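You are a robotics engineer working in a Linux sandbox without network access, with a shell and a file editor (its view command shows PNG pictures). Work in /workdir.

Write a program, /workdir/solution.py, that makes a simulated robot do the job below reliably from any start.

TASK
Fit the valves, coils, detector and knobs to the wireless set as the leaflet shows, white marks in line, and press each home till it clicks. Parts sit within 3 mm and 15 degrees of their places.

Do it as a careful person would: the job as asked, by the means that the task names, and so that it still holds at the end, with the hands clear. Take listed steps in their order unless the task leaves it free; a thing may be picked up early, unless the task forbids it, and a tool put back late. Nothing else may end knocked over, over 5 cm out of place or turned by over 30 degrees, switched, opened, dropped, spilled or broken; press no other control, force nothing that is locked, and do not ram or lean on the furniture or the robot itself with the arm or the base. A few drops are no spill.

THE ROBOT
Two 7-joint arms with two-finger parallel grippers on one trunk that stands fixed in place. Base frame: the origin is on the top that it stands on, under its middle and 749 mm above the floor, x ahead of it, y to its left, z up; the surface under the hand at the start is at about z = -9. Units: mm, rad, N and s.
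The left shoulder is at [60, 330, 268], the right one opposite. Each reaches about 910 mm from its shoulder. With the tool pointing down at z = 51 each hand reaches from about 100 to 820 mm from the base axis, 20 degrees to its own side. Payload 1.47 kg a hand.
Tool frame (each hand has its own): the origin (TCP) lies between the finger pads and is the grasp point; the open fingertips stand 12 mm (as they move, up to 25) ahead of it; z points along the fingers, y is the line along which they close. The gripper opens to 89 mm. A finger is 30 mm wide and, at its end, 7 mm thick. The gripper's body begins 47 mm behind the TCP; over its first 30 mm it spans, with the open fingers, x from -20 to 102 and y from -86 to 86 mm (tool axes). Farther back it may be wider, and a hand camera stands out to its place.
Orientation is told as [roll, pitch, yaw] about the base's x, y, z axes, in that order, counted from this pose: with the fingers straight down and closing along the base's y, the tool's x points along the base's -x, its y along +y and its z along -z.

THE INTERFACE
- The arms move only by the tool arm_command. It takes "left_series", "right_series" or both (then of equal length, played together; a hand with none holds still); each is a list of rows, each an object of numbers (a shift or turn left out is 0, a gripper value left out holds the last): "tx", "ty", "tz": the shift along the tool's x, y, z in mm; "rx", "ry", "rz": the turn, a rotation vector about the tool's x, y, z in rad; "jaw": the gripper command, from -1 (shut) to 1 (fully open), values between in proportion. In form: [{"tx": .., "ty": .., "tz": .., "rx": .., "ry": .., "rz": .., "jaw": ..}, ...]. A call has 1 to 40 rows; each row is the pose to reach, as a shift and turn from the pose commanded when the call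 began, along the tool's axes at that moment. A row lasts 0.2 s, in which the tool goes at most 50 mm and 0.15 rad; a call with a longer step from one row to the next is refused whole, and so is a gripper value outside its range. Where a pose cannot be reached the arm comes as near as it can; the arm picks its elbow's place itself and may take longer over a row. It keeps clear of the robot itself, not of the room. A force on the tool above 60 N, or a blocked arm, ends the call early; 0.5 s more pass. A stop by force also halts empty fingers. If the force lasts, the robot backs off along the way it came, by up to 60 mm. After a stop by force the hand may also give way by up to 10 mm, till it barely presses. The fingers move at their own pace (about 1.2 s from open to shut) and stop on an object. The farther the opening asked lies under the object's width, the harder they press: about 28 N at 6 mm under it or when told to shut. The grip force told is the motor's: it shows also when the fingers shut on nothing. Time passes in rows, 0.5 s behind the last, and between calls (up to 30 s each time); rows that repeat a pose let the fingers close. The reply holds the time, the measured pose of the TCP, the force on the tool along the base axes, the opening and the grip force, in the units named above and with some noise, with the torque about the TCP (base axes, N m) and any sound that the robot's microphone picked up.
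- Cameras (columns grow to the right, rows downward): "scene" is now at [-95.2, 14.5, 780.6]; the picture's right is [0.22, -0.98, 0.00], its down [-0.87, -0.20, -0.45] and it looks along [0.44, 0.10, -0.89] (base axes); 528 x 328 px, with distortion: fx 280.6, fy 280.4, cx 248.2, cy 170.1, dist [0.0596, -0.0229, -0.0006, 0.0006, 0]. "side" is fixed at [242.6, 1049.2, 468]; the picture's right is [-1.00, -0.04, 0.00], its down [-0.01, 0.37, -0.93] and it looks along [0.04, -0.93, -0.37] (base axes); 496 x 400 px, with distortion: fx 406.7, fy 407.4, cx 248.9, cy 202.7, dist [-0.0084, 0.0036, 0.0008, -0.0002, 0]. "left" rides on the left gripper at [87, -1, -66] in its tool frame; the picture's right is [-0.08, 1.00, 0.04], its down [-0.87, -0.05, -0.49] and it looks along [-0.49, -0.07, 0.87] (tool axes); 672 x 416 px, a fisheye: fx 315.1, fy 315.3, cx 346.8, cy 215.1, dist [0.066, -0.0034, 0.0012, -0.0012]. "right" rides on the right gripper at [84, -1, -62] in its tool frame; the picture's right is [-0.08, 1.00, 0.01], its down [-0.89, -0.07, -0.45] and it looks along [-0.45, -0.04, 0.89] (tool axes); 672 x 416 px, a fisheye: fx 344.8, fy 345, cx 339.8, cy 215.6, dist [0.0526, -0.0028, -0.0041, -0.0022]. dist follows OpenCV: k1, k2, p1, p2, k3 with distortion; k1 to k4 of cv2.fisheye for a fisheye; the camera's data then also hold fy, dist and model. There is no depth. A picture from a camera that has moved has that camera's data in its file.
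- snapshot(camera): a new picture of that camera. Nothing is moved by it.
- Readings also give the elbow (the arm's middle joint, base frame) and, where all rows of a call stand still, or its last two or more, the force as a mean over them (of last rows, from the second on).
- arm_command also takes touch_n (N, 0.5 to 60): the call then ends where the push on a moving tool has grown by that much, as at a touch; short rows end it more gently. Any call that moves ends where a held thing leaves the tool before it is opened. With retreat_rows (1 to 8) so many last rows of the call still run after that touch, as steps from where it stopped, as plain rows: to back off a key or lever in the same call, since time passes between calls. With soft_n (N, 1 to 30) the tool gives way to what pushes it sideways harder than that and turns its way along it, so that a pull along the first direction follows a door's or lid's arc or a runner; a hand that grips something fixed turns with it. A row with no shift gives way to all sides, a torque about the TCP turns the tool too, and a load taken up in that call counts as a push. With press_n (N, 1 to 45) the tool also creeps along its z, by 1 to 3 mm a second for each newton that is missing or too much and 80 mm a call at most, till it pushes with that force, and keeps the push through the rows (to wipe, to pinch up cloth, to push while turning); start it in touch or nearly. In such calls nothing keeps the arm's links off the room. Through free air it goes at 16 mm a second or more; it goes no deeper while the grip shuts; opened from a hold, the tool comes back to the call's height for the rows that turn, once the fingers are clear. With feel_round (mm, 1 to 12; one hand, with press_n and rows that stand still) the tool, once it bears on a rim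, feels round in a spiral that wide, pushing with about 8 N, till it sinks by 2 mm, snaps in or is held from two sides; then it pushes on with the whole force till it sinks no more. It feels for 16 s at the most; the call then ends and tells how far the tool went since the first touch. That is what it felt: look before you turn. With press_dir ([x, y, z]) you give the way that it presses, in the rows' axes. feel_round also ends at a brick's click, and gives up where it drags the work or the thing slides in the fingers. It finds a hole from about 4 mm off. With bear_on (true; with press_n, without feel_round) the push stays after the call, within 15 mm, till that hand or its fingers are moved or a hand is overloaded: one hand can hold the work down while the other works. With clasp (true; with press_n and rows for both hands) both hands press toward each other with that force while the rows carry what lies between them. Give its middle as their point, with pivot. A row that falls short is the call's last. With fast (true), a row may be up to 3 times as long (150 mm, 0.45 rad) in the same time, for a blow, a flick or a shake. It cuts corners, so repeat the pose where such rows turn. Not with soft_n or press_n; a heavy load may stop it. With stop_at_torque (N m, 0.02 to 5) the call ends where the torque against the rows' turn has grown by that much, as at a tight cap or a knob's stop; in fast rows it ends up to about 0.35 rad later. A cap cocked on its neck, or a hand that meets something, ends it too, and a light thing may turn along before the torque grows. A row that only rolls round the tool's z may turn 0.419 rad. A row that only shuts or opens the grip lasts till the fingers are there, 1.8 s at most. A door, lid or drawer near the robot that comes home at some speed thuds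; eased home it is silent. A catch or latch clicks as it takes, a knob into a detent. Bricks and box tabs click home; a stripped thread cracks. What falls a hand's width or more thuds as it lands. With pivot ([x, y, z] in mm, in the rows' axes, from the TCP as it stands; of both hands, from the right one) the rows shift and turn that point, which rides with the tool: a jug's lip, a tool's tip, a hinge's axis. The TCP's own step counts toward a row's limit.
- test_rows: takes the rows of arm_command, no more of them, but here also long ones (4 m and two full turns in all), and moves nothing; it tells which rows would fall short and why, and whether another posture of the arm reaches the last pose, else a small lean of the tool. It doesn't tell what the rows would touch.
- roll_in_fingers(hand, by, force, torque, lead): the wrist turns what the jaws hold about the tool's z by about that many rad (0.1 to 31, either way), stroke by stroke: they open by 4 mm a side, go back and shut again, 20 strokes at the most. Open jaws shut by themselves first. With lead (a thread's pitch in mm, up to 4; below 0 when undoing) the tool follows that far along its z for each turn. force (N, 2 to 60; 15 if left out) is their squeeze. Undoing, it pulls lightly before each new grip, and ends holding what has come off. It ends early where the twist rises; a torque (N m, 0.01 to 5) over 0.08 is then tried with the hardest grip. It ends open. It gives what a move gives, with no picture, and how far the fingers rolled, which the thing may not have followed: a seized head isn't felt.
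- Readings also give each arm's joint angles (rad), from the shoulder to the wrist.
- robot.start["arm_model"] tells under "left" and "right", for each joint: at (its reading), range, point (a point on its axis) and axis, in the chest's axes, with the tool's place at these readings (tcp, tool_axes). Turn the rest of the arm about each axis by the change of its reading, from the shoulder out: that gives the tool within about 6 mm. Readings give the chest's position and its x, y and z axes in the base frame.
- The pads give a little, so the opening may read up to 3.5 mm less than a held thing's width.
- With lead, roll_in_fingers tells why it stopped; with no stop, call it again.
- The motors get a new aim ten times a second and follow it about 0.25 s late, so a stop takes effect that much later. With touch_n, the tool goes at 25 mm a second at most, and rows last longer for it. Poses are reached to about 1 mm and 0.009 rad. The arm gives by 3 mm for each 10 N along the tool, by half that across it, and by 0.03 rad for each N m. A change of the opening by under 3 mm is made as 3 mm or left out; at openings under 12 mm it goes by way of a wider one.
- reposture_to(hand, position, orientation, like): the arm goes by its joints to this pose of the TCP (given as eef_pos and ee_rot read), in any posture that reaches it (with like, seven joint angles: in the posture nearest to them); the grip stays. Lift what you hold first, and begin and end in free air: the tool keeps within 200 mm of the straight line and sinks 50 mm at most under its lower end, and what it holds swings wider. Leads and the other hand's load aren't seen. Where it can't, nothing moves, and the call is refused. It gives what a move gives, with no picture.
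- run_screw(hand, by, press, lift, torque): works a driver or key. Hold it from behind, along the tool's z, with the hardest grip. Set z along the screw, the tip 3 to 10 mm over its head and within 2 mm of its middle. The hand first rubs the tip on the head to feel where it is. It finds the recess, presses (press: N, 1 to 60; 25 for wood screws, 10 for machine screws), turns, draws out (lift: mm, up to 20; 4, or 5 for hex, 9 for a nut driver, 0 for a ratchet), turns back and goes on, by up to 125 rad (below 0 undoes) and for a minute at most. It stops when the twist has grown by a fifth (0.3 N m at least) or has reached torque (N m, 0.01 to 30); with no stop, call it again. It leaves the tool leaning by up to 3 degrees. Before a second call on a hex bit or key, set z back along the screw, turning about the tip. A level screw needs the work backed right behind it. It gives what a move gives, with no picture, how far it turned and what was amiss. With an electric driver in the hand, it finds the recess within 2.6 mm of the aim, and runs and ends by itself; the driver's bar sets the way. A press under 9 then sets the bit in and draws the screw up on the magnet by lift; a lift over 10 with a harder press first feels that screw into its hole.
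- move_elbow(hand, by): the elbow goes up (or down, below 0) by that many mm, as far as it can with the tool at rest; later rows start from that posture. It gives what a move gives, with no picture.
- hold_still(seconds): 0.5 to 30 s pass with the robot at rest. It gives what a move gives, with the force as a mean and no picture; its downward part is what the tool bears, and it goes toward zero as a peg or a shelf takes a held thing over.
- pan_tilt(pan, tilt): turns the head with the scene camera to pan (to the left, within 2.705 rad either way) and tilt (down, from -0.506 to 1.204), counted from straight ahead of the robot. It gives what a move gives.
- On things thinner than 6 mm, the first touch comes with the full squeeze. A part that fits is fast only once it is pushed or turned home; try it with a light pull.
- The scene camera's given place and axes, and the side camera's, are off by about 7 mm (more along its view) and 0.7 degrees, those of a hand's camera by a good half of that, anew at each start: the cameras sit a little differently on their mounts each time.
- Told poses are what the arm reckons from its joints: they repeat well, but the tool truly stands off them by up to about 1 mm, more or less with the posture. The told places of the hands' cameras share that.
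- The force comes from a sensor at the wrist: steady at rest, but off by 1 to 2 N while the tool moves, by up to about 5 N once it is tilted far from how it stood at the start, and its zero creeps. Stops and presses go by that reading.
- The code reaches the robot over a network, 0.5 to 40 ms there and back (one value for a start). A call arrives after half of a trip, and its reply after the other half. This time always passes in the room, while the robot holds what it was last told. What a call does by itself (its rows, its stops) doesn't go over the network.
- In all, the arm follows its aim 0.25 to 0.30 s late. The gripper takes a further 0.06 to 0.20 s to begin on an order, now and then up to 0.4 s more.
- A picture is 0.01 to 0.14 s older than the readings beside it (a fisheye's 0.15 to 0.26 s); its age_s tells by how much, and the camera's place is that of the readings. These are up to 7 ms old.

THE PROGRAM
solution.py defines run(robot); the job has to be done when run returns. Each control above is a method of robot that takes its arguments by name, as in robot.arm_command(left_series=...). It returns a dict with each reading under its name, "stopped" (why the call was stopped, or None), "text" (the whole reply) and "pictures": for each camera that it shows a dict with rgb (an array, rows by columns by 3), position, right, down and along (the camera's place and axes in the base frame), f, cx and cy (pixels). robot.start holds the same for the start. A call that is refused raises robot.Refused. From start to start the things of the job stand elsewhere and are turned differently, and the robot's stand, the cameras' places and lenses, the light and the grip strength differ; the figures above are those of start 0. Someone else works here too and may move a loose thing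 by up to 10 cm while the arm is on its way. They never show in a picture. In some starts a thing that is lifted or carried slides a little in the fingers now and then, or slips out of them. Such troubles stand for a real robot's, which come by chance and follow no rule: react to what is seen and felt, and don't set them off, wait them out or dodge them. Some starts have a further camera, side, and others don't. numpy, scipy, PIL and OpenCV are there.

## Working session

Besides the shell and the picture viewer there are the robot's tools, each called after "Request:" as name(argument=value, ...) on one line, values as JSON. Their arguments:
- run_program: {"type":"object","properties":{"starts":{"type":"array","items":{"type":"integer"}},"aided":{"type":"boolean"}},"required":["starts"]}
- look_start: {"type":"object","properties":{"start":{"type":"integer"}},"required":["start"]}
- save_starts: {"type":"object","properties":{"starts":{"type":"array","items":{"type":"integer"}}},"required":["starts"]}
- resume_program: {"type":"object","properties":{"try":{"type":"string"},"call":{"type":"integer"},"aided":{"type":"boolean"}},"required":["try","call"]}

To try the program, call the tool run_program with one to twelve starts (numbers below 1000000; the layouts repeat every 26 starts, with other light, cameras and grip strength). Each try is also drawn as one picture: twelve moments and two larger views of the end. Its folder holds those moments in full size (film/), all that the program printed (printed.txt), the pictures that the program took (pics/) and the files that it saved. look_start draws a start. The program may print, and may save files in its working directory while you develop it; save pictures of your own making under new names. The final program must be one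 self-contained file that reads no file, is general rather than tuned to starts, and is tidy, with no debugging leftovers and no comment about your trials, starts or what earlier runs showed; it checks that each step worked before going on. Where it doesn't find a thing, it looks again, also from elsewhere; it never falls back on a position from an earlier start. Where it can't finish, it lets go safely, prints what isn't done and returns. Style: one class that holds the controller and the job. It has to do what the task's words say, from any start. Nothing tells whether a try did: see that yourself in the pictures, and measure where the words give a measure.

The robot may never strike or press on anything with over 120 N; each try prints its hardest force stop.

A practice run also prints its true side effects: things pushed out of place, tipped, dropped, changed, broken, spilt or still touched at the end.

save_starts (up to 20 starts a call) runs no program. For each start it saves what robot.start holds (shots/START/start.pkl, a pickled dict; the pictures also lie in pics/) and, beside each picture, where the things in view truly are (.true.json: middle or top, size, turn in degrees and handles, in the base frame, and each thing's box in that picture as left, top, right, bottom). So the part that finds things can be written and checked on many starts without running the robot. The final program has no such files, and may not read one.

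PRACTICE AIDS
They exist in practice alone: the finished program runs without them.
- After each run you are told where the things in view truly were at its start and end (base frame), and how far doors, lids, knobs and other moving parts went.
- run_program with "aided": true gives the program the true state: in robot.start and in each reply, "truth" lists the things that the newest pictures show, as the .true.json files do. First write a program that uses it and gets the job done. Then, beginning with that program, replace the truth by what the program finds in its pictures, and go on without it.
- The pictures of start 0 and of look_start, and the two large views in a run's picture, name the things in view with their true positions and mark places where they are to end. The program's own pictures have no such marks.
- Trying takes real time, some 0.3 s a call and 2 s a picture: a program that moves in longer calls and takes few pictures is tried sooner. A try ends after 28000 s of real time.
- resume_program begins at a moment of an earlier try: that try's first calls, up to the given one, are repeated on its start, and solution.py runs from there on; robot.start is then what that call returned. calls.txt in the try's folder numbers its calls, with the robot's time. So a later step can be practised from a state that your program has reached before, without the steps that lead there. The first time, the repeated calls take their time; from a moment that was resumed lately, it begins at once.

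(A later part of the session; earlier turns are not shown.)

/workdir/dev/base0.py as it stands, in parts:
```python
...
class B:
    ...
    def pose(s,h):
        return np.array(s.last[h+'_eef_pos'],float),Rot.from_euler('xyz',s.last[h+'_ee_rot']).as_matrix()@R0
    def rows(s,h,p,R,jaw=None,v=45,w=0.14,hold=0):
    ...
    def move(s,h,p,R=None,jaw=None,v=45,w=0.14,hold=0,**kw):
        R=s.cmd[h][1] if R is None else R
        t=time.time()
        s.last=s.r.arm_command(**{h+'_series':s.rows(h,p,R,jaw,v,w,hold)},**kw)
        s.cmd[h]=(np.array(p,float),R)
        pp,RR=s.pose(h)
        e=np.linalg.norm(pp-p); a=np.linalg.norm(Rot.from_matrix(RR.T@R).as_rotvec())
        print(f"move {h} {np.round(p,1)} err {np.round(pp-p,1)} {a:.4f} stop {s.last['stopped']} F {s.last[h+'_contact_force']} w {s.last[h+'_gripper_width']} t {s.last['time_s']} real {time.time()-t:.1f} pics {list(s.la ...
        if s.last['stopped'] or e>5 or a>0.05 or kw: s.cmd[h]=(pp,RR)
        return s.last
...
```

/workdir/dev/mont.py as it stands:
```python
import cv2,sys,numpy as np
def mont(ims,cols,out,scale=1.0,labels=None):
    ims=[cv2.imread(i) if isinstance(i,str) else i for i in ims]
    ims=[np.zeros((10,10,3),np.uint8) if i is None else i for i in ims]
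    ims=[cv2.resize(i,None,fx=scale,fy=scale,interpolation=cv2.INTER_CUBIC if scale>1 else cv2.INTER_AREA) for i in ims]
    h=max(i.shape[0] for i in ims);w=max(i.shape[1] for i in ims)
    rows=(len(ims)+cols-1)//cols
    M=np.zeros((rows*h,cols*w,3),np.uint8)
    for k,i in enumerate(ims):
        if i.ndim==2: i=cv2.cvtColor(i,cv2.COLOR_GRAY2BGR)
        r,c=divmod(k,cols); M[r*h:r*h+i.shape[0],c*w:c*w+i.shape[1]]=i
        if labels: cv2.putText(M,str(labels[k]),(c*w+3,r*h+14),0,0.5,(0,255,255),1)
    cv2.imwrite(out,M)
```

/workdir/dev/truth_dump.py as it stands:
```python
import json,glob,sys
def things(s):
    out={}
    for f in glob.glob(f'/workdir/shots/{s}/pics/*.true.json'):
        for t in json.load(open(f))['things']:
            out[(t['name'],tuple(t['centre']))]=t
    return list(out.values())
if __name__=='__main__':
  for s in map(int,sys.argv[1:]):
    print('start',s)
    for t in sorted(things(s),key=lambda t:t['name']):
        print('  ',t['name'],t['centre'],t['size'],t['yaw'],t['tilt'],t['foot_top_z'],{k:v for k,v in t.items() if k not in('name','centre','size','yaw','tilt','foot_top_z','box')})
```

Request:
run_program(starts=[15], aided=true)

```text
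start 15: the program ran to its end; ended at 125 s after 101 calls; force stops 0; side effects: none; picture: runs/007_start15/film.png
truly, at the start (base frame, mm): wireless set middle [331.0, 19.0, 40.0], turned -84.0 degrees; green valve middle [161.0, -102.0, 15.0], turned 77.0 degrees; red valve middle [486.0, -12.0, 15.0], turned -23.0 degrees; blue valve middle [261.0, -255.0, 15.0], turned 42.0 degrees; yellow valve middle [167.0, -276.0, 15.0], turned -156.0 degrees; orange coil middle [296.0, 455.0, 7.0], turned 86.0 degrees; purple coil middle [450.0, 463.0, 7.0], turned -145.0 degrees; crystal detector middle [171.0, -10.0, 8.0], turned -100.0 degrees; tuning knob middle [70.0, 70.0, 11.0], turned 122.0 degrees; small knob middle [452.0, 308.0, 11.0], turned 143.0 degrees; tuning knob middle [96.0, 218.0, 11.0], turned 151.0 degrees; leaflet middle [646.0, 35.0, 138.0], turned -81.0 degrees; coil block middle [337.0, 292.0, 9.0], turned -92.0 degrees; valve block middle [385.0, -262.0, 5.0], turned 95.0 degrees
truly, at the end (base frame, mm): wireless set middle [331.0, 19.0, 40.0], turned -84.0 degrees; green valve middle [161.0, -102.0, 15.0], turned 77.0 degrees; red valve middle [486.0, -12.0, 15.0], turned -23.0 degrees; blue valve middle [261.0, -255.0, 15.0], turned 42.0 degrees; yellow valve middle [167.0, -276.0, 15.0], turned -156.0 degrees; orange coil middle [296.0, 455.0, 7.0], turned 86.0 degrees; purple coil middle [450.0, 463.0, 7.0], turned -145.0 degrees; crystal detector middle [171.0, -10.0, 8.0], turned -100.0 degrees; tuning knob middle [70.0, 70.0, 11.0], turned 122.0 degrees; small knob middle [452.0, 308.0, 11.0], turned 143.0 degrees; tuning knob middle [96.0, 218.0, 11.0], turned 151.0 degrees; coil block middle [337.0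, 292.0, 9.0], turned -92.0 degrees; valve block middle [385.0, -262.0, 5.0], turned 95.0 degrees
q 0.7 dt 1.5 real 0.9 None fk [ 0.425  0.037 -0.386]
snap setleft 0.8
rep left [320.153  14.589 201.52 ] err [-0.353  0.311  0.28 ] like [ 0.814 -0.234  0.127  2.392 -0.146  0.902  1.081] 0.0 got [ 0.74  -0.239  0.199  2.393 -0.124  0.899  1.066] dq 1.21 dt 2.9 real 1.6 None fk [ 0.066 -0.491  0.304]
snap setleft 0.7
rep left [327.368 -79.536 167.271] err [-0.168  0.136 -0.171] like [ 1.145  0.313 -0.05   1.802 -0.233  1.287  2.128] 0.0 got [ 1.124  0.314 -0.028  1.799 -0.237  1.29   2.131] dq 1.06 dt 2.0 real 1.2 None fk [ 0.592 -0.277  0.662]
snap setleft 0.8
rep left [323.304  27.755 162.573] err [-0.204  0.145  0.027] like [ 1.04   0.132 -0.038  2.067 -0.268  1.325  2.566] 0.0 got [ 1.101  0.129 -0.103  2.07  -0.26   1.321  2.56 ] dq 0.43 dt 1.4 real 0.8 None fk [0.199 0.18  0.268]
snap setleft 0.9
rep left [250. 100. 250.] err [ 0.1 -0.3  0. ] like [ 1.015 -0.621 -0.112  2.525 -0.069  1.235 -0.625] 0.0 got [ 0.995 -0.62  -0.093  2.525 -0.061  1.232 -0.632] dq 3.19 dt 4.3 real 2.5 None fk [ 0.279 -0.343  0.503]
move left [ 96. 218. 121.] err [ 17.3 -12.4  13.7] 0.0028 stop None F [-0.1, 0.2, -0.3] w 88.8 t 115.7 real 1.3 pics [] q [0.803, -1.576, 0.407, 3.161, 0.405, 1.557, -0.773]
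move left [ 96. 218.  66.] err [ 16.8 -12.4  68.8] 0.0022 stop None F [0.1, 0.4, -0.3] w 88.8 t 116.4 real 0.7 pics [] q [0.805, -1.576, 0.405, 3.161, 0.407, 1.557, -0.773]
snap tuning 0.8
move left [ 96. 218. 121.] err [ 16.9 -12.5  13.9] 0.9120 stop None F [-0.2, 0.4, -0.3] w 88.8 t 117.2 real 0.5 pics [] q [0.801, -1.576, 0.408, 3.161, 0.41, 1.559, -0.759]
move left [ 96. 218.  66.] err [ 16.8 -12.5  68.9] 0.9120 stop None F [-0.2, 0.3, -0.4] w 88.8 t 117.9 real 0.5 pics [] q [0.801, -1.576, 0.408, 3.161, 0.41, 1.559, -0.759]
snap tuning 0.8
move left [ 96. 218. 121.] err [ 16.8 -12.5  13.8] 1.5430 stop None F [0.1, 0.1, -0.4] w 88.8 t 118.6 real 0.6 pics [] q [0.799, -1.578, 0.41, 3.161, 0.412, 1.56, -0.752]
move left [ 96. 218.  66.] err [ 16.8 -12.5  68.8] 1.5430 stop None F [0.1, 0.2, -0.5] w 88.8 t 119.4 real 0.6 pics [] q [0.799, -1.578, 0.41, 3.161, 0.412, 1.56, -0.752]
snap tuning 0.8
move left [126. 218. 211.] err [ 0.1 -0.2  0.2] 0.0057 stop None F [-0.4, 0.1, 0.0] w 88.8 t 120.3 real 0.6 pics [] q [0.731, -1.464, 0.182, 2.941, 0.187, 1.66, -0.777]
rep left [300. 400. 300.] err [ 0.3  0.3 -0.1] like [-0.481 -0.815  0.134  2.489  0.098  1.463  2.742] 0.0 got [-0.504 -0.813  0.147  2.487  0.108  1.466  2.728] dq 3.51 dt 4.6 real 3.1 None fk [-0.196  0.262 -0.131]
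```

```bash
cd /workdir/runs/007_start15; ls *.pkl | tr '\n' ' '; grep -E "REFUSED|^move" printed.txt | sed 's/stop None//; s/pics \[\]//; s/F \[[^]]*\]//' | cut -c1-200 | sed -n '4,26p'; python3 - <<'E'
import sys,pickle,glob,numpy as np
sys.path.insert(0,'/workdir/dev')
from mont import mont
g=lambda i:(255*(i/255.)**0.75).astype(np.uint8)
fs=sorted(glob.glob('*crystal.pkl')+glob.glob('*green.pkl')[:3]+sorted(glob.glob('*tuning.pkl'))[:1])
mont([g(pickle.load(open(f,'rb'))['rgb'][60:330,200:480,::-1].copy()) for f in fs],4,'/workdir/v/a.png',1.7,fs)
E
```

```text
000_setright.pkl 001_setright.pkl 002_setright.pkl 003_setright.pkl 004_setright.pkl 005_setright.pkl 006_setright.pkl 007_setright.pkl 008_setright.pkl 009_crystal.pkl 010_crystal.pkl 011_crystal.pkl 012_crystal.pkl 013_green.pkl 014_green.pkl 015_green.pkl 016_green.pkl 017_setleft.pkl 018_setleft.pkl 019_setleft.pkl 020_setleft.pkl 021_setleft.pkl 022_setleft.pkl 023_setleft.pkl 024_setleft.pkl 025_setleft.pkl 026_tuning.pkl 027_tuning.pkl 028_tuning.pkl move right [171. -10. 118.] err [-0.1 -0.4 -0.4] 0.0046   w 88.8 t 46.7 real 1.0  q [1.101, -0.269, 0.14, 2.665, 0.049, 0.744, -0.342]
move right [171. -10.  63.] err [-0.2 -0.3  0. ] 0.0047   w 88.8 t 48.0 real 0.9  q [1.087, -0.108, 0.155, 2.716, 0.028, 0.531, -0.326]
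move right [171. -10. 118.] err [-0.2  0.2  0.3] 0.0057   w 88.8 t 50.2 real 1.4  q [0.974, -0.278, 0.271, 2.665, 0.11, 0.744, 0.613]
move right [171. -10.  63.] err [-0.1  0.5  0. ] 0.0041   w 88.8 t 51.5 real 0.9  q [0.951, -0.11, 0.297, 2.714, 0.065, 0.531, 0.646]
move right [171. -10. 118.] err [0.  0.1 0.3] 0.0002   w 88.8 t 53.6 real 1.4  q [0.901, -0.279, 0.346, 2.66, 0.138, 0.75, 1.59]
move right [171. -10.  63.] err [-0.7  0.4  0.3] 0.0008   w 88.8 t 54.9 real 0.9  q [0.871, -0.115, 0.38, 2.712, 0.084, 0.536, 1.635]
move right [171. -10. 118.] err [-0.6 -0.5  0.3] 0.0032   w 88.8 t 56.7 real 1.0  q [0.787, -0.297, 0.463, 2.662, 0.19, 0.757, 2.354]
move right [171. -10.  63.] err [-0.3  0.   0.2] 0.0028   w 88.8 t 58.0 real 0.9  q [0.747, -0.12, 0.508, 2.709, 0.115, 0.543, 2.412]
move right [201. -10. 208.] err [-0.2 -0.3  0.9] 0.0028   w 88.8 t 59.3 real 0.9  q [0.764, -0.417, 0.36, 2.48, 0.164, 1.059, 2.274]
move right [ 161. -102.  125.] err [-0.1 -0.1 -0.1] 0.0036   w 88.8 t 63.9 real 2.8  q [1.304, -0.675, -0.173, 2.93, -0.136, 0.881, -0.283]
move right [ 161. -102.   70.] err [-0.6 -0.8  0.2] 0.0061   w 88.8 t 65.2 real 1.0  q [1.297, -0.485, -0.185, 3.005, -0.147, 0.616, -0.284]
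move right [ 161. -102.  125.] err [0.2 0.  0.3] 0.0051   w 88.8 t 67.3 real 1.4  q [1.124, -0.67, 0.031, 2.932, 0.028, 0.876, 0.588]
move right [ 161. -102.   70.] err [-0.2 -0.3 -0.3] 0.0047   w 88.8 t 68.7 real 0.9  q [1.119, -0.476, 0.044, 3.007, 0.038, 0.609, 0.581]
move right [ 161. -102.  125.] err [-0.6 -0.1 -0.4] 0.0063   w 88.8 t 70.8 real 1.3  q [0.948, -0.686, 0.236, 2.93, 0.19, 0.887, 1.471]
move right [ 161. -102.   70.] err [-0.4  0.2  0.1] 0.0008   w 88.8 t 72.1 real 0.9  q [0.941, -0.485, 0.274, 2.998, 0.216, 0.625, 1.464]
move right [ 161. -102.  125.] err [-0.3 -0.3 -0.1] 0.0050   w 88.8 t 73.8 real 1.1  q [0.805, -0.707, 0.389, 2.92, 0.319, 0.915, 2.169]
move right [ 161. -102.   70.] err [-0.1 -0.2 -0.1] 0.0022   w 88.8 t 75.2 real 0.9  q [0.796, -0.508, 0.452, 2.991, 0.365, 0.646, 2.161]
move right [ 191. -102.  215.] err [-0.4 -0.1 -0.6] 0.0036   w 88.8 t 76.5 real 0.8  q [0.73, -0.773, 0.274, 2.698, 0.208, 1.204, 2.112]
move left [ 96. 218. 121.] err [ 17.3 -12.4  13.7] 0.0028   w 88.8 t 115.7 real 1.3  q [0.803, -1.576, 0.407, 3.161, 0.405, 1.557, -0.773]
move left [ 96. 218.  66.] err [ 16.8 -12.4  68.8] 0.0022   w 88.8 t 116.4 real 0.7  q [0.805, -1.576, 0.405, 3.161, 0.407, 1.557, -0.773]
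move left [ 96. 218. 121.] err [ 16.9 -12.5  13.9] 0.9120   w 88.8 t 117.2 real 0.5  q [0.801, -1.576, 0.408, 3.161, 0.41, 1.559, -0.759]
move left [ 96. 218.  66.] err [ 16.8 -12.5  68.9] 0.9120   w 88.8 t 117.9 real 0.5  q [0.801, -1.576, 0.408, 3.161, 0.41, 1.559, -0.759]
move left [ 96. 218. 121.] err [ 16.8 -12.5  13.8] 1.5430   w 88.8 t 118.6 real 0.6  q [0.799, -1.578, 0.41, 3.161, 0.412, 1.56, -0.752]
```

View /workdir/v/a.png

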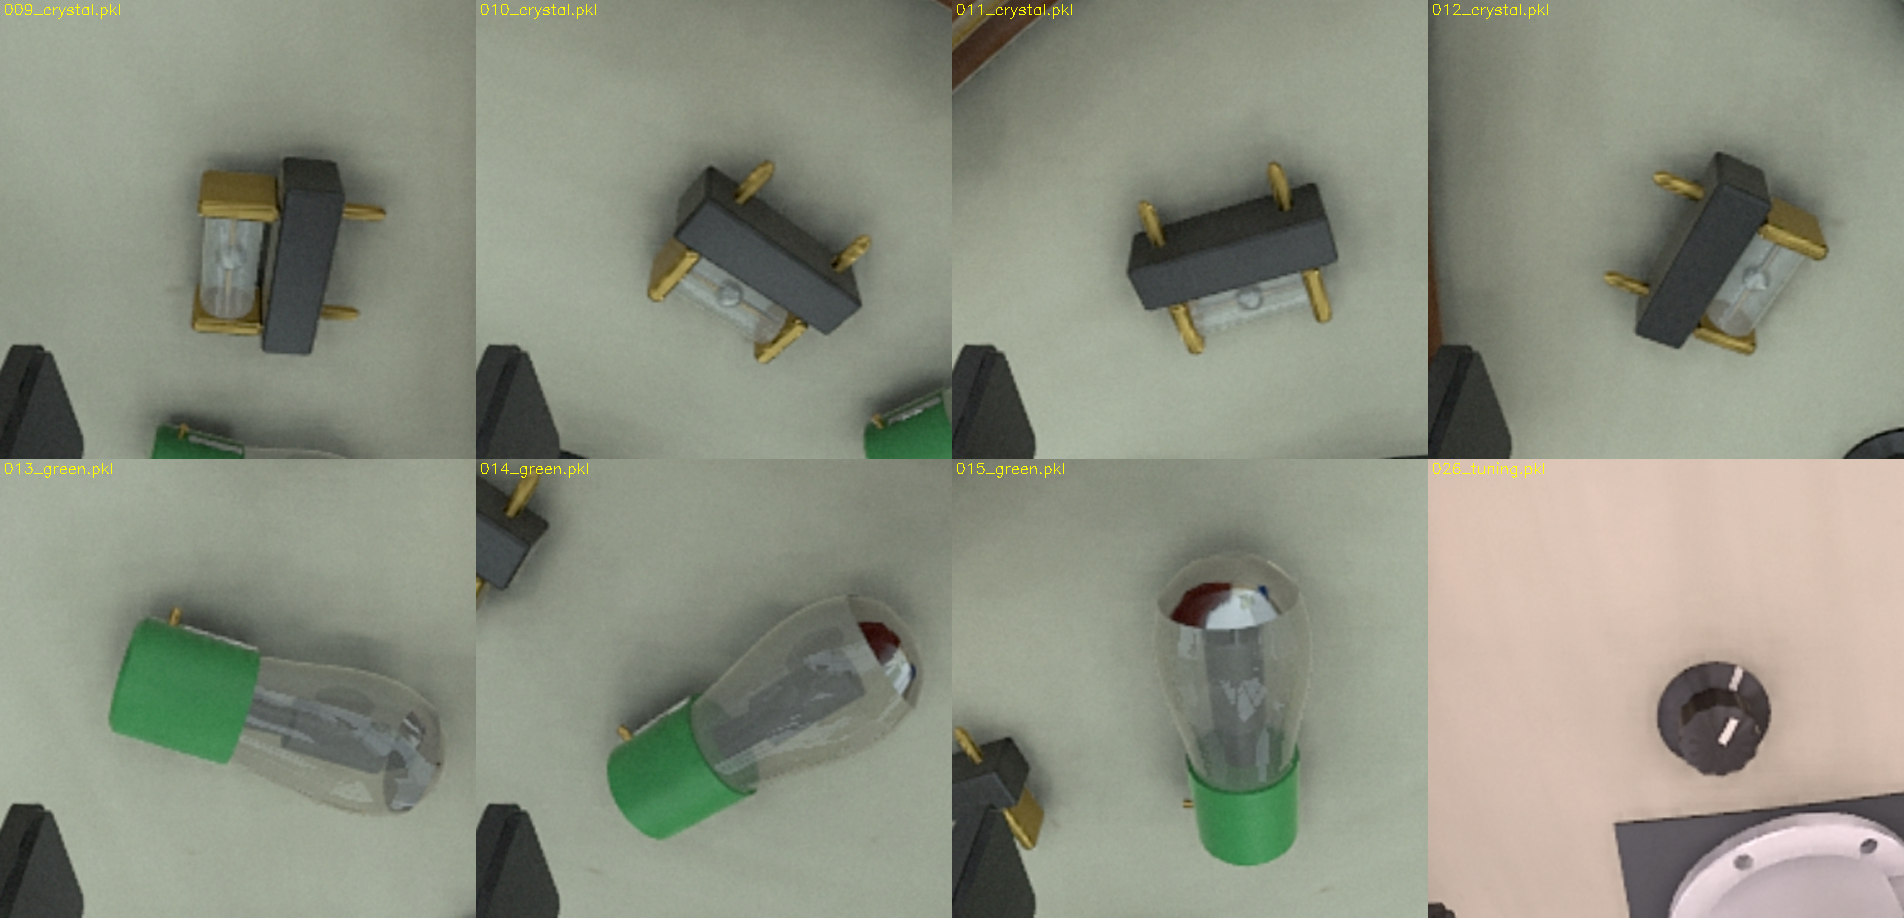

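```bash
cd /workdir; cat > dev/cam0.py <<'E'
import numpy as np, cv2, pickle, glob
from scipy.spatial.transform import Rotation as Rot
R0=np.diag([-1.,1,-1])
def rz(a): return Rot.from_rotvec([0,0,a]).as_matrix()
def load(f):
    p=pickle.load(open(f,'rb')); p['C']=Rot.from_matrix(np.array([p['right'],p['down'],p['along']]).T).as_matrix(); p['file']=f
    return p
def proj(p,X,C=None,o=None):
    C=p['C'] if C is None else C; o=p['position'] if o is None else o
    Y=(X-o)@C; r=np.hypot(Y[...,0],Y[...,1])+1e-12; k=p['dist']
    t=np.arctan2(r,Y[...,2]); t2=t*t; d=t*(1+t2*(k[0]+t2*(k[1]+t2*(k[2]+t2*k[3]))))/r
    return np.stack([p['cx']+p['f']*Y[...,0]*d,p['cy']+p['fy']*Y[...,1]*d],-1)
def samp(p,X,**kw):
    uv=proj(p,X,**kw).astype(np.float32)
    return cv2.remap(p['rgb'],uv[...,0],uv[...,1],cv2.INTER_CUBIC)
E
cd dev; python3 - <<'E'
from cam0 import *
from mont import mont
p=load('../runs/004_start15/008_set.pkl')
u,v=np.meshgrid(np.arange(-180,180,.2),np.arange(95,-95,-.2))
ims=[]
for z in (59,):
    X=np.stack([u,v,0*u],-1)@rz(np.radians(-84)).T+[331,19,z]
    im=samp(p,X)[...,::-1].copy()
    for x in range(-180,181,20):
        cv2.line(im,(5*(x+180),0),(5*(x+180),950),(0,120,0),1); cv2.putText(im,str(x),(5*(x+180),12),0,.45,(0,0,255))
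    for y in range(-80,81,20):
        cv2.line(im,(0,5*(95-y)),(1800,5*(95-y)),(0,120,0),1); cv2.putText(im,str(y),(0,5*(95-y)),0,.45,(0,0,255))
    ims.append(im)
mont(ims,1,'../v/a.png')
import sys
from truth_dump import things
for s in range(26):
    T={t['name']:t for t in things(s)}
    if T: print(s,[T[n]['size'] for n in('wireless set','red valve','orange coil','purple coil','crystal detector','tuning knob','leaflet')],T['wireless set']['foot_top_z'])
E
```

```text
0 [[355.0, 182.0, 84.0], [36.0, 37.0, 84.0], [59.0, 18.0, 83.0], [47.0, 18.0, 71.0], [51.0, 18.0, 46.0], [45.0, 45.0, 24.0], [390.0, 179.0, 246.0]] [-9.0, 75.0]
1 [[357.0, 184.0, 85.0], [37.0, 38.0, 85.0], [59.0, 18.0, 84.0], [47.0, 18.0, 71.0], [51.0, 18.0, 46.0], [45.0, 45.0, 24.0], [413.0, 190.0, 261.0]] [-4.0, 81.0]
2 [[334.0, 172.0, 79.0], [34.0, 35.0, 79.0], [55.0, 17.0, 78.0], [44.0, 17.0, 67.0], [48.0, 17.0, 43.0], [42.0, 42.0, 23.0], [441.0, 202.0, 279.0]] [-2.0, 77.0]
3 [[332.0, 171.0, 79.0], [34.0, 35.0, 79.0], [55.0, 17.0, 78.0], [44.0, 17.0, 66.0], [47.0, 17.0, 43.0], [42.0, 42.0, 23.0], [402.0, 184.0, 254.0]] [0.0, 79.0]
4 [[347.0, 178.0, 82.0], [36.0, 37.0, 82.0], [57.0, 18.0, 81.0], [46.0, 18.0, 69.0], [50.0, 18.0, 45.0], [44.0, 44.0, 24.0], [394.0, 181.0, 249.0]] [0.0, 82.0]
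5 [[377.0, 194.0, 89.0], [39.0, 40.0, 89.0], [62.0, 19.0, 88.0], [50.0, 19.0, 75.0], [54.0, 19.0, 48.0], [47.0, 47.0, 26.0], [435.0, 200.0, 275.0]] [-3.0, 87.0]
6 [[370.0, 190.0, 88.0], [38.0, 39.0, 88.0], [61.0, 19.0, 87.0], [49.0, 19.0, 74.0], [53.0, 19.0, 48.0], [47.0, 47.0, 25.0], [399.0, 183.0, 252.0]] [-10.0, 78.0]
7 [[329.0, 169.0, 78.0], [34.0, 35.0, 78.0], [55.0, 17.0, 77.0], [43.0, 17.0, 66.0], [47.0, 17.0, 42.0], [41.0, 41.0, 23.0], [431.0, 198.0, 272.0]] [-6.0, 72.0]
8 [[369.0, 190.0, 87.0], [38.0, 39.0, 87.0], [61.0, 19.0, 86.0], [48.0, 19.0, 74.0], [53.0, 19.0, 47.0], [46.0, 46.0, 25.0], [430.0, 197.0, 272.0]] [-5.0, 83.0]
9 [[327.0, 168.0, 77.0], [34.0, 35.0, 77.0], [54.0, 17.0, 77.0], [43.0, 17.0, 65.0], [47.0, 17.0, 42.0], [41.0, 41.0, 22.0], [432.0, 198.0, 273.0]] [0.0, 77.0]
10 [[369.0, 190.0, 87.0], [38.0, 39.0, 87.0], [61.0, 19.0, 86.0], [48.0, 19.0, 74.0], [53.0, 19.0, 47.0], [46.0, 46.0, 25.0], [427.0, 196.0, 270.0]] [-7.0, 81.0]
11 [[329.0, 169.0, 78.0], [34.0, 35.0, 78.0], [55.0, 17.0, 77.0], [43.0, 17.0, 66.0], [47.0, 17.0, 42.0], [41.0, 41.0, 23.0], [430.0, 197.0, 272.0]] [-2.0, 76.0]
12 [[330.0, 170.0, 78.0], [34.0, 35.0, 78.0], [55.0, 17.0, 77.0], [43.0, 17.0, 66.0], [47.0, 17.0, 42.0], [42.0, 42.0, 23.0], [403.0, 185.0, 254.0]] [-5.0, 73.0]
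13 [[364.0, 187.0, 86.0], [37.0, 38.0, 86.0], [60.0, 19.0, 85.0], [48.0, 19.0, 73.0], [52.0, 19.0, 47.0], [46.0, 46.0, 25.0], [405.0, 186.0, 256.0]] [-6.0, 81.0]
14 [[356.0, 183.0, 84.0], [37.0, 38.0, 84.0], [59.0, 18.0, 83.0], [47.0, 18.0, 71.0], [51.0, 18.0, 46.0], [45.0, 45.0, 24.0], [443.0, 203.0, 280.0]] [-3.0, 81.0]
15 [[348.0, 179.0, 83.0], [36.0, 37.0, 83.0], [58.0, 18.0, 82.0], [46.0, 18.0, 70.0], [50.0, 18.0, 45.0], [44.0, 44.0, 24.0], [441.0, 202.0, 278.0]] [-1.0, 81.0]
17 [[371.0, 191.0, 88.0], [38.0, 39.0, 88.0], [61.0, 19.0, 87.0], [49.0, 19.0, 74.0], [53.0, 19.0, 48.0], [47.0, 47.0, 25.0], [449.0, 206.0, 284.0]] [-4.0, 84.0]
18 [[355.0, 183.0, 84.0], [37.0, 38.0, 84.0], [59.0, 18.0, 83.0], [47.0, 18.0, 71.0], [51.0, 18.0, 46.0], [45.0, 45.0, 24.0], [404.0, 185.0, 255.0]] [-2.0, 82.0]
19 [[326.0, 168.0, 77.0], [34.0, 34.0, 77.0], [54.0, 17.0, 76.0], [43.0, 17.0, 65.0], [47.0, 17.0, 42.0], [41.0, 41.0, 22.0], [423.0, 194.0, 267.0]] [-3.0, 74.0]
20 [[349.0, 179.0, 83.0], [36.0, 37.0, 83.0], [58.0, 18.0, 82.0], [46.0, 18.0, 70.0], [50.0, 18.0, 45.0], [44.0, 44.0, 24.0], [390.0, 179.0, 246.0]] [-4.0, 78.0]
21 [[372.0, 191.0, 88.0], [38.0, 39.0, 88.0], [62.0, 19.0, 87.0], [49.0, 19.0, 74.0], [53.0, 19.0, 48.0], [47.0, 47.0, 25.0], [394.0, 181.0, 249.0]] [-1.0, 87.0]
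22 [[373.0, 192.0, 88.0], [38.0, 39.0, 88.0], [62.0, 19.0, 87.0], [49.0, 19.0, 75.0], [53.0, 19.0, 48.0], [47.0, 47.0, 26.0], [449.0, 206.0, 283.0]] [-6.0, 82.0]
24 [[338.0, 174.0, 80.0], [35.0, 36.0, 80.0], [56.0, 17.0, 79.0], [44.0, 17.0, 68.0], [48.0, 17.0, 43.0], [42.0, 42.0, 23.0], [418.0, 192.0, 264.0]] [-2.0, 78.0]
25 [[363.0, 186.0, 86.0], [37.0, 38.0, 86.0], [60.0, 19.0, 85.0], [48.0, 19.0, 73.0], [52.0, 19.0, 47.0], [46.0, 46.0, 25.0], [410.0, 188.0, 259.0]] [-3.0, 83.0]
```

View /workdir/v/a.png

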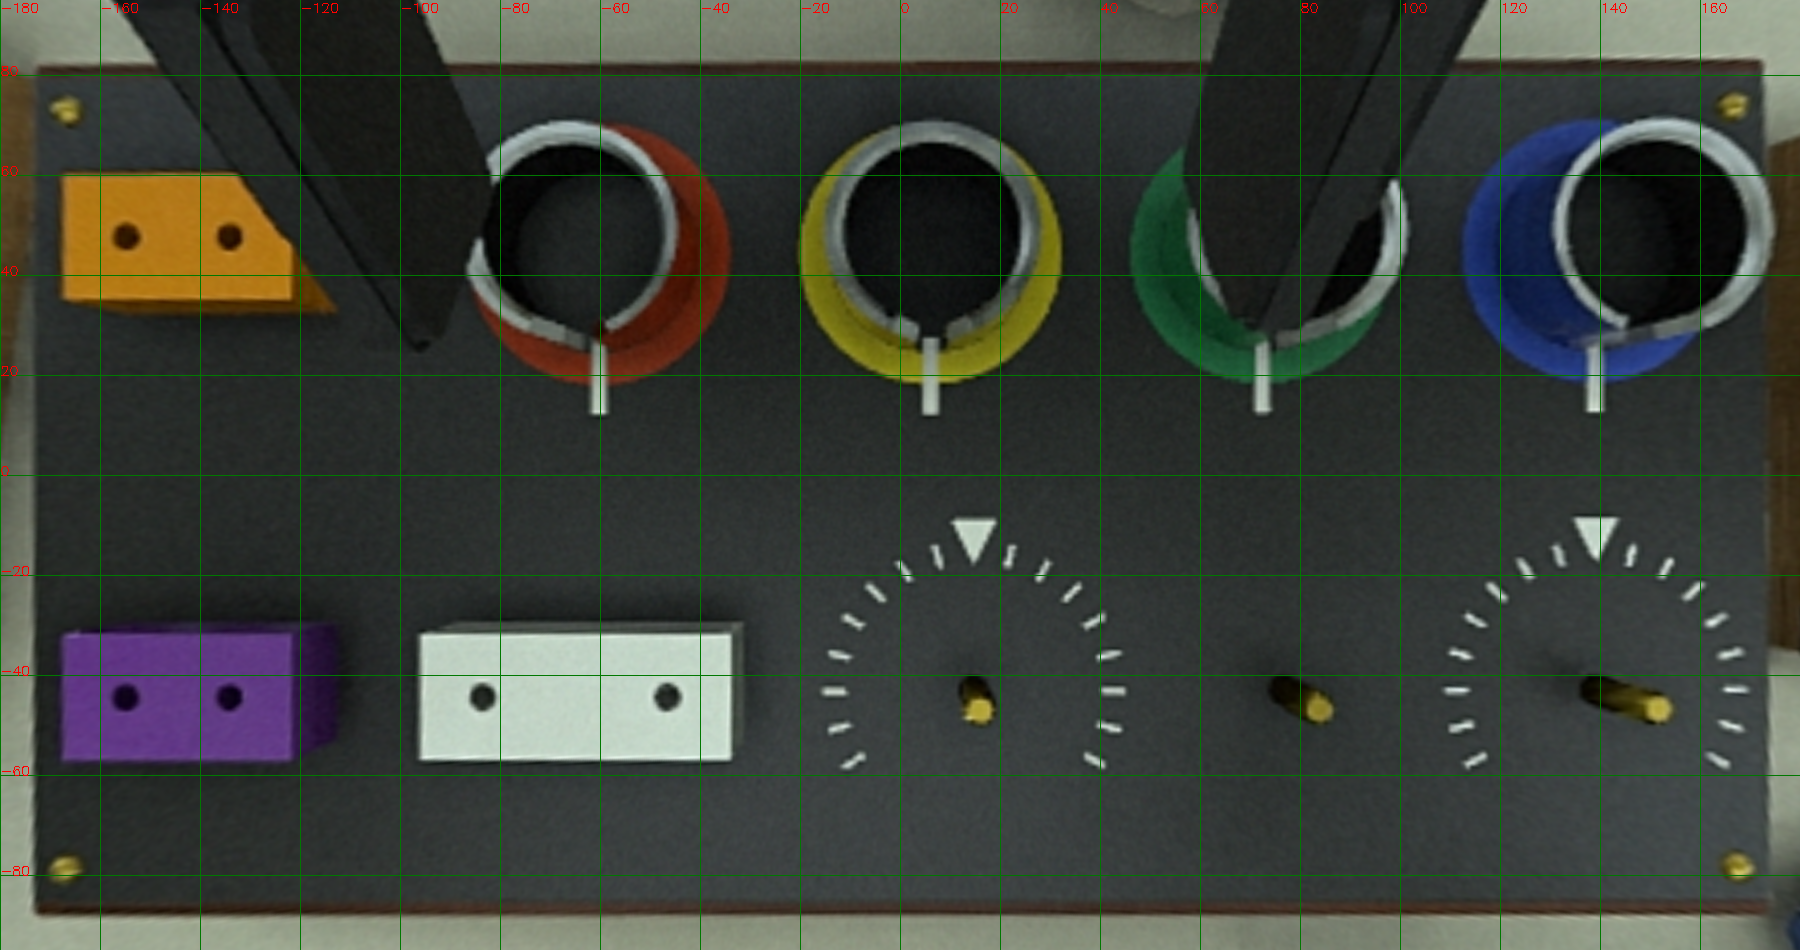

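```bash
cd /workdir/dev; cat > metro.py <<'E'
from cam0 import *
from types import SimpleNamespace as NS
from scipy.spatial import ConvexHull
from scipy.optimize import least_squares
from mont import mont
import itertools
np.set_printoptions(precision=3,suppress=True,linewidth=200)
def box(c,s): return np.array(list(itertools.product((-.5,.5),repeat=3)))*s+c
def lathe(prof,at=(0,0,0),axis=2,n=48):
    a=np.arange(n)*2*np.pi/n
    P=np.concatenate([np.c_[r*np.cos(a),r*np.sin(a),np.full(n,z)] for r,z in prof])
    return np.roll(P,axis-2,axis=1)+at
def planes(P): return np.unique(ConvexHull(P).equations.round(5),axis=0)
def hidden(o,X,pl,eps=0.3):
    D=X-o; L=np.linalg.norm(D,axis=1); den=D@pl[:,:3].T; num=-(pl[:,:3]@o+pl[:,3])
    t=num/np.where(abs(den)<1e-9,1e-9,den)
    t0=np.where(den<0,t,0).max(1); t1=np.where(den>=0,t,9).min(1)
    return (t0<t1)&(t0<1-eps/L)
def tool(p,h):
    r=p['read']; return np.array(r[h+'_eef_pos']),Rot.from_euler('xyz',r[h+'_ee_rot']).as_matrix()@R0
def samples(p,model,C,o,occ=(),step=2.5):
    out=[];off=0; PL=[planes(P) for m,P in model]
    for k,(m,P) in enumerate(model):
        if m!='skip':
            a=P.mean(0)-o; a/=np.linalg.norm(a); e=np.linalg.svd(a[None])[2][1:]
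            xy=((P-o)@e.T/((P-o)@a)[:,None]*1000).astype(np.float32)
            i=cv2.convexHull(xy,returnPoints=False)[:,0]; j=np.roll(i,-1)
            uv=proj(p,P,C,o); seg=np.linalg.norm(uv[j]-uv[i],axis=1)+1e-9; cum=np.r_[0,np.cumsum(seg)]
            n=int(np.clip(cum[-1]/step,8,80)); s=(np.arange(n)+.5)*cum[-1]/n; kk=np.searchsorted(cum,s)-1; t=(s-cum[kk])/seg[kk]
            X=P[i[kk]]*(1-t[:,None])+P[j[kk]]*t[:,None]; u=proj(p,X,C,o); d=proj(p,X+(P[j[kk]]-P[i[kk]])*1e-3,C,o)-u
            nn=np.c_[d[:,1],-d[:,0]]; nn/=np.linalg.norm(nn,axis=1)[:,None]+1e-12
            nn*=np.sign(((u-uv.mean(0))*nn).sum())
            ok=(u>6).all(1)&(u<[666,410]).all(1)
            for l,pl in enumerate(PL+list(occ)):
                if l!=k and ok.any(): ok&=~hidden(o,X,pl)
            out+=[(off+i[kk[z]],off+j[kk[z]],t[z],*u[z],*nn[z],k) for z in np.where(ok)[0]]
        off+=len(P)
    return np.array(out)
W={'white':[1,1,1],'dark':[-1,-1,-1],'brass':[1,.6,-1.6],'red':[2,-1,-1],'green':[-1.5,1.5,0],'blue':[-1,-1,2],'yellow':[1,1,-2],'orange':[1.5,0,-1.5],'purple':[.5,-2,1.5]}
def edges(p,S,model,r):
    t=np.arange(-r-1,r+1.01,.25); U=(S[:,None,3:5]+S[:,None,5:7]*t[:,None]).astype(np.float32)
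    if 'fl' not in p: p['fl']=cv2.GaussianBlur(p['rgb'].astype(np.float32),(0,0),.6)
    I=cv2.remap(p['fl'],U[...,0],U[...,1],cv2.INTER_CUBIC); G=I[:,:-6]-I[:,6:]; t=t[3:-3]
    mats=[model[int(k)][0] for k in S[:,7]]
    w=np.array([W.get(m,[0,0,0]) for m in mats],float)
    g=np.linalg.norm(G,axis=2)*((G*w[:,None]).sum(2)>=0)
    b=np.argmax(g*np.exp(-.5*(t/r)**2),1); m=(abs(t-t[b][:,None])<=1.25); gb=g[np.arange(len(b)),b]
    ww=np.maximum(g-0.5*gb[:,None],0)*m+1e-9; d=(ww*t).sum(1)/ww.sum(1)
    return d,(gb>10)&(abs(d)<r)
def fingers(p,h):
    t,R=tool(p,h); w=p['read'][h+'_gripper_width']/2
    return [planes(np.r_[box([0,s*(w+4),-5],[38,16,44]),box([0,s*(w+20),-50],[42,50,40])]@R.T+t) for s in(-1,1)]
def solve(views,build,par,free,radii,prior={},out=None):
    def cam(p,par):
        h=p['h']; t,R=tool(p,h); c=[par[h[0]+k] for k in('x','y','z','a','b','c')]
        return p['C']@Rot.from_rotvec(np.array(c[3:])/1000).as_matrix(),p['position']+R@c[:3]+[par.get(p['file']+k,0) for k in 'xyz']
    for r in radii:
        model=build(NS(**par)); obs=[]
        for p in views:
            S=samples(p,model,*cam(p,par),fingers(p,p['h'])); d,ok=edges(p,S,model,r); S=S[ok]; S[:,3:5]+=S[:,5:7]*d[ok,None]; obs.append(S)
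        def res(x):
            q=dict(par,**dict(zip(free,x))); V=np.concatenate([P for m,P in build(NS(**q))]); o=[]
            for p,S in zip(views,obs):
                X=V[S[:,0].astype(int)]*(1-S[:,2:3])+V[S[:,1].astype(int)]*S[:,2:3]
                u=proj(p,X,*cam(p,q)); c=np.array([p['cx'],p['cy']]); h=p['h'][0]
                u=c+(u-c)*(1+q.get(h+'f',0)/1000)+[q.get(h+'u',0),q.get(h+'v',0)]
                o.append(((u-S[:,3:5])*S[:,5:7]).sum(1))
            return np.concatenate(o+[[q[k]/sd for k,sd in prior.items()]])
        x=np.array([par[k] for k in free],float)
        for it in range(3):
            f=res(x)
            if it==0: J=np.array([(res(x+1e-4*e)-f)/1e-4 for e in np.eye(len(x))]).T
            w=1/(1+(f/(0.25*r))**2); w[len(w)-len(prior):]=1
            x-=np.linalg.solve(J.T@(J*w[:,None])+1e-2*np.eye(len(x)),J.T@(f*w))
        par=dict(par,**dict(zip(free,x))); f=res(x); print(r,len(f),'mad',np.median(abs(f)).round(3))
    if out:
        ims=[]; model=build(NS(**par))
        for p in views[::out[0]]:
            S=samples(p,model,*cam(p,par),fingers(p,p['h'])); z=out[1]; lo=np.maximum(S[:,3:5].min(0).astype(int)-12,0); hi=S[:,3:5].max(0).astype(int)+12
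            im=cv2.resize(p['rgb'][lo[1]:hi[1],lo[0]:hi[0],::-1].copy(),None,fx=z,fy=z,interpolation=cv2.INTER_CUBIC)
            for s in S: cv2.circle(im,tuple(np.round((s[3:5]-lo+.5)*z-.5).astype(int)),1,(0,0,255),-1)
            ims.append(im)
        mont(ims,out[2],'../v/a.png')
    return par
def vs(pat,h):
    o=[load(f) for f in sorted(glob.glob(pat))]
    for p in o: p['h']=h
    return o
E
cat > m_set.py <<'E'
from metro import *
def build(q):
    M=[]
    for x,c in zip((q.v0,q.v1,q.v2,q.v3),('red','yellow','green','blue')):
        M.append((c,lathe([(q.rr,0),(q.rr,q.hr)],(x,q.vy,0))))
        M.append(('skip',lathe([(q.ro-.5,0),(q.ro-.5,q.hs-.5)],(x,q.vy,0))))
        M.append(('white',lathe([(q.ro,q.hs-.1),(q.ro,q.hs)],(x,q.vy,0))))
        M.append(('dark',lathe([(q.ri,q.hi-.1),(q.ri,q.hi)],(x,q.vy,0))))
        M.append(('white',box([x,q.my,q.hm/2],[q.mw,q.ml,q.hm])))
    for x in(q.k0,q.k2):
        for a in range(-8,9):
            P=box([0,q.tr,.05],[1.2,q.tl,.1]) if a else np.array([[x_,y_,z_] for x_,y_ in((0,q.t0),(-q.tw,q.t1),(q.tw,q.t1)) for z_ in(0,.1)])
            M.append(('white',P@rz(np.radians(a*q.ta)).T+[x,q.ky,0]))
    for x in(q.k0,q.k1,q.k2): M.append(('white',lathe([(q.sr,q.sh-.1),(q.sr,q.sh)],(x,q.ky,0))))
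    for c,x,y,l,w,h,d in(('purple',q.px,q.py,q.pl,q.pw,q.ph,q.pd),('orange',q.ox,q.oy,q.pl,q.pw,q.ph,q.pd),('white',q.dx,q.dy,q.dl,q.dw,q.dh,q.dd)):
        M.append((c,box([x,y,h-.05],[l,w,.1])))
        for s in(-1,1): M.append(('dark',lathe([(q.hole,h),(q.hole,h+.05)],(x+s*d,y,0))))
    for a in(-1,1):
        for b in(-1,1): M.append(('brass',lathe([(q.scr,0),(q.scr,q.sch)],(a*q.scx,b*q.scy,0))))
    R=rz(q.yaw/1000)@Rot.from_rotvec([q.tx/1000,q.ty/1000,0]).as_matrix()
    return [(m,P*q.s/1000@R.T+[q.x,q.y,q.z]) for m,P in M]
pose=dict(x=331,y=19,z=63,yaw=np.radians(-84)*1000,s=995,tx=0,ty=0)
shape=dict(v0=-58,v1=6,v2=70,v3=134,vy=42.5,rr=25.3,hr=.3,ro=18.5,hs=19,ri=15.5,hi=19.2,my=18.8,mw=3,ml=14,hm=.4,k0=14,k1=74,k2=134,ky=-41.5,tr=26.7,tl=4.5,t0=24.5,t1=33,tw=4.5,ta=15,sr=2.5,sh=15,px=-130,py=-41,ox=-130,oy=44,pl=43,pw=24,ph=12,pd=9.6,dx=-60,dy=-41,dl=58,dw=24,dh=12,dd=17,hole=2.6,scr=2.7,sch=1,scx=160,scy=73)
cal={h+k:0 for h in'lr' for k in 'xyzabc'}
if __name__=='__main__':
    V=vs('../runs/007_start15/*setright.pkl','right')+vs('../runs/007_start15/*setleft.pkl','left')
    par={**pose,**shape,**cal}
    par=solve(V,build,par,['x','y','z','yaw']+list(cal),[8,8,6,4,3])
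    per={p['file']+k:0 for p in V for k in'xyz'}
    par=solve(V,build,par,['x','y','z','yaw']+list(cal)+[k for k in shape if k not in('hi',)],[3,2,1.5])
    print({k:round(float(v),2) for k,v in par.items()})
    par.update(per); ex={h+k:0 for h in'lr' for k in'fuv'}; par.update(ex)
    par=solve(V,build,par,['x','y','z','yaw','tx','ty']+list(cal)+[k for k in shape if k not in('hi',)]+list(per)+list(ex),[2,1.5,1.5],prior={k:1.0 for k in per},out=(9,2,2))
    print({k:round(float(v),2) for k,v in par.items() if k not in per}); print(np.array([par[k] for k in per]).reshape(-1,3).T.round(2))
    pickle.dump(par,open('par15.pk','wb'))
E
time python3 m_set.py
```

```text
8 15847 mad 2.069
8 18375 mad 1.538
6 18318 mad 1.386
4 17198 mad 1.216
3 15881 mad 1.063
3 15825 mad 0.544
2 17669 mad 0.41
1.5 17750 mad 0.335
{'x': 331.6, 'y': 19.28, 'z': 63.72, 'yaw': -1459.45, 's': 995.0, 'tx': 0.0, 'ty': 0.0, 'v0': -56.15, 'v1': 5.87, 'v2': 67.91, 'v3': 129.99, 'vy': 43.6, 'rr': 24.4, 'hr': 1.93, 'ro': 18.61, 'hs': 17.19, 'ri': 15.17, 'hi': 19.2, 'my': 20.22, 'mw': 2.36, 'ml': 13.25, 'hm': 1.84, 'k0': 13.85, 'k1': 71.98, 'k2': 130.37, 'ky': -38.68, 'tr': 26.09, 'tl': 4.17, 't0': 23.36, 't1': 32.33, 'tw': 4.37, 'ta': 15.03, 'sr': 2.06, 'sh': 14.79, 'px': -125.07, 'py': -36.29, 'ox': -125.06, 'oy': 43.7, 'pl': 39.82, 'pw': 21.88, 'ph': 14.27, 'pd': 8.99, 'dx': -56.14, 'dy': -36.39, 'dl': 54.05, 'dw': 21.97, 'dh': 14.07, 'dd': 15.99, 'hole': 2.2, 'scr': 1.64, 'sch': 1.72, 'scx': 156.45, 'scy': 71.27, 'lx': 0.45, 'ly': -0.15, 'lz': -4.77, 'la': 5.19, 'lb': -0.64, 'lc': -4.1, 'rx': -4.79, 'ry': -0.57, 'rz': 4.39, 'ra': -5.39, 'rb': 3.7, 'rc': -3.37}
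2 18346 mad 0.183
1.5 18018 mad 0.164
1.5 17927 mad 0.161
{'x': 331.55, 'y': 19.3, 'z': 64.8, 'yaw': -1459.23, 's': 995.0, 'tx': -0.2, 'ty': 0.86, 'v0': -56.45, 'v1': 5.92, 'v2': 68.3, 'v3': 130.68, 'vy': 43.91, 'rr': 24.68, 'hr': 0.29, 'ro': 18.71, 'hs': 16.08, 'ri': 14.99, 'hi': 19.2, 'my': 20.22, 'mw': 2.64, 'ml': 13.25, 'hm': 0.45, 'k0': 13.97, 'k1': 72.35, 'k2': 130.72, 'ky': -38.56, 'tr': 26.17, 'tl': 4.3, 't0': 23.55, 't1': 32.38, 'tw': 4.3, 'ta': 15.01, 'sr': 2.08, 'sh': 14.39, 'px': -125.85, 'py': -36.54, 'ox': -125.85, 'oy': 43.95, 'pl': 40.08, 'pw': 22.04, 'ph': 12.85, 'pd': 9.04, 'dx': -56.44, 'dy': -36.56, 'dl': 54.32, 'dw': 22.08, 'dh': 12.88, 'dd': 16.08, 'hole': 2.22, 'scr': 1.87, 'sch': 0.86, 'scx': 156.9, 'scy': 71.43, 'lx': 1.02, 'ly': -0.09, 'lz': -5.6, 'la': 4.56, 'lb': -0.89, 'lc': -3.72, 'rx': -4.14, 'ry': -0.82, 'rz': 3.01, 'ra': -5.14, 'rb': 3.99, 'rc': -4.55, 'lf': -0.2, 'lu': -0.16, 'lv': 0.04, 'rf': 2.08, 'ru': -0.22, 'rv': 0.29}
[[ 0.11 -0.26 -0.02  0.01  0.27  0.35 -0.    0.11  0.05 -0.35 -0.44  0.17  0.13 -0.04  0.1   0.   -0.01 -0.19]
 [-0.24 -0.72  0.17  0.61 -0.86 -0.23 -0.36  0.08 -0.62  0.25  0.5   0.01 -0.17  0.68  0.23  0.23 -0.12  0.56]
 [ 0.53 -0.04 -0.05 -0.3  -0.49  0.3   0.23  0.01 -0.15  0.45 -0.08  0.08 -0.37 -0.38  0.22  0.17 -0.03 -0.09]]
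real	0m34.014s
user	0m34.280s
sys	0m0.315s
```

```bash
cd /workdir/dev; cat > m_set2.py <<'E'
from m_set import *
V=vs('../runs/007_start15/*setright.pkl','right')+vs('../runs/007_start15/*setleft.pkl','left')
V2=vs('../runs/004_start15/009*.pkl','right')+vs('../runs/004_start15/010*.pkl','right')+vs('../runs/004_start15/01[67]*.pkl','left')
V=V2+V
par=pickle.load(open('par15.pk','rb'))
per={p['file']+k:0 for p in V for k in'xyz'}; par={**per,**par}
fix=dict(v0=-56,v3=130,vy=44); par.update(fix,hi=16.3,s=1001,lf=0,lu=0,lv=0,rf=0,ru=0,rv=0)
par=solve(V,build,par,['x','y','z','yaw','s']+list(cal)+[k for k in shape if k not in fix]+list(per),[3,2,1.5,1.5],prior={k:1.0 for k in per},out=(99,2.6,1))
print({k:round(float(v),2) for k,v in par.items() if k not in per}); print(np.array([par[k] for k in per]).reshape(-1,3).T.round(2))
pickle.dump(par,open('par15b.pk','wb'))
E
python3 m_set2.py
```

```text
Traceback (most recent call last):
  File "/workdir/dev/m_set2.py", line 8, in <module>
    par=solve(V,build,par,['x','y','z','yaw','s']+list(cal)+[k for k in shape if k not in fix]+list(per),[3,2,1.5,1.5],prior={k:1.0 for k in per},out=(99,2.6,1))
  File "/workdir/dev/metro.py", line 60, in solve
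    S=samples(p,model,*cam(p,par),fingers(p,p['h'])); d,ok=edges(p,S,model,r); S=S[ok]; S[:,3:5]+=S[:,5:7]*d[ok,None]; obs.append(S)
                       ~~~^^^^^^^
  File "/workdir/dev/metro.py", line 55, in cam
    h=p['h']; t,R=tool(p,h); c=[par[h[0]+k] for k in('x','y','z','a','b','c')]
                  ~~~~^^^^^
  File "/workdir/dev/metro.py", line 20, in tool
    r=p['read']; return np.array(r[h+'_eef_pos']),Rot.from_euler('xyz',r[h+'_ee_rot']).as_matrix()@R0
                                 ~^^^^^^^^^^^^^^
KeyError: 'right_eef_pos'
```

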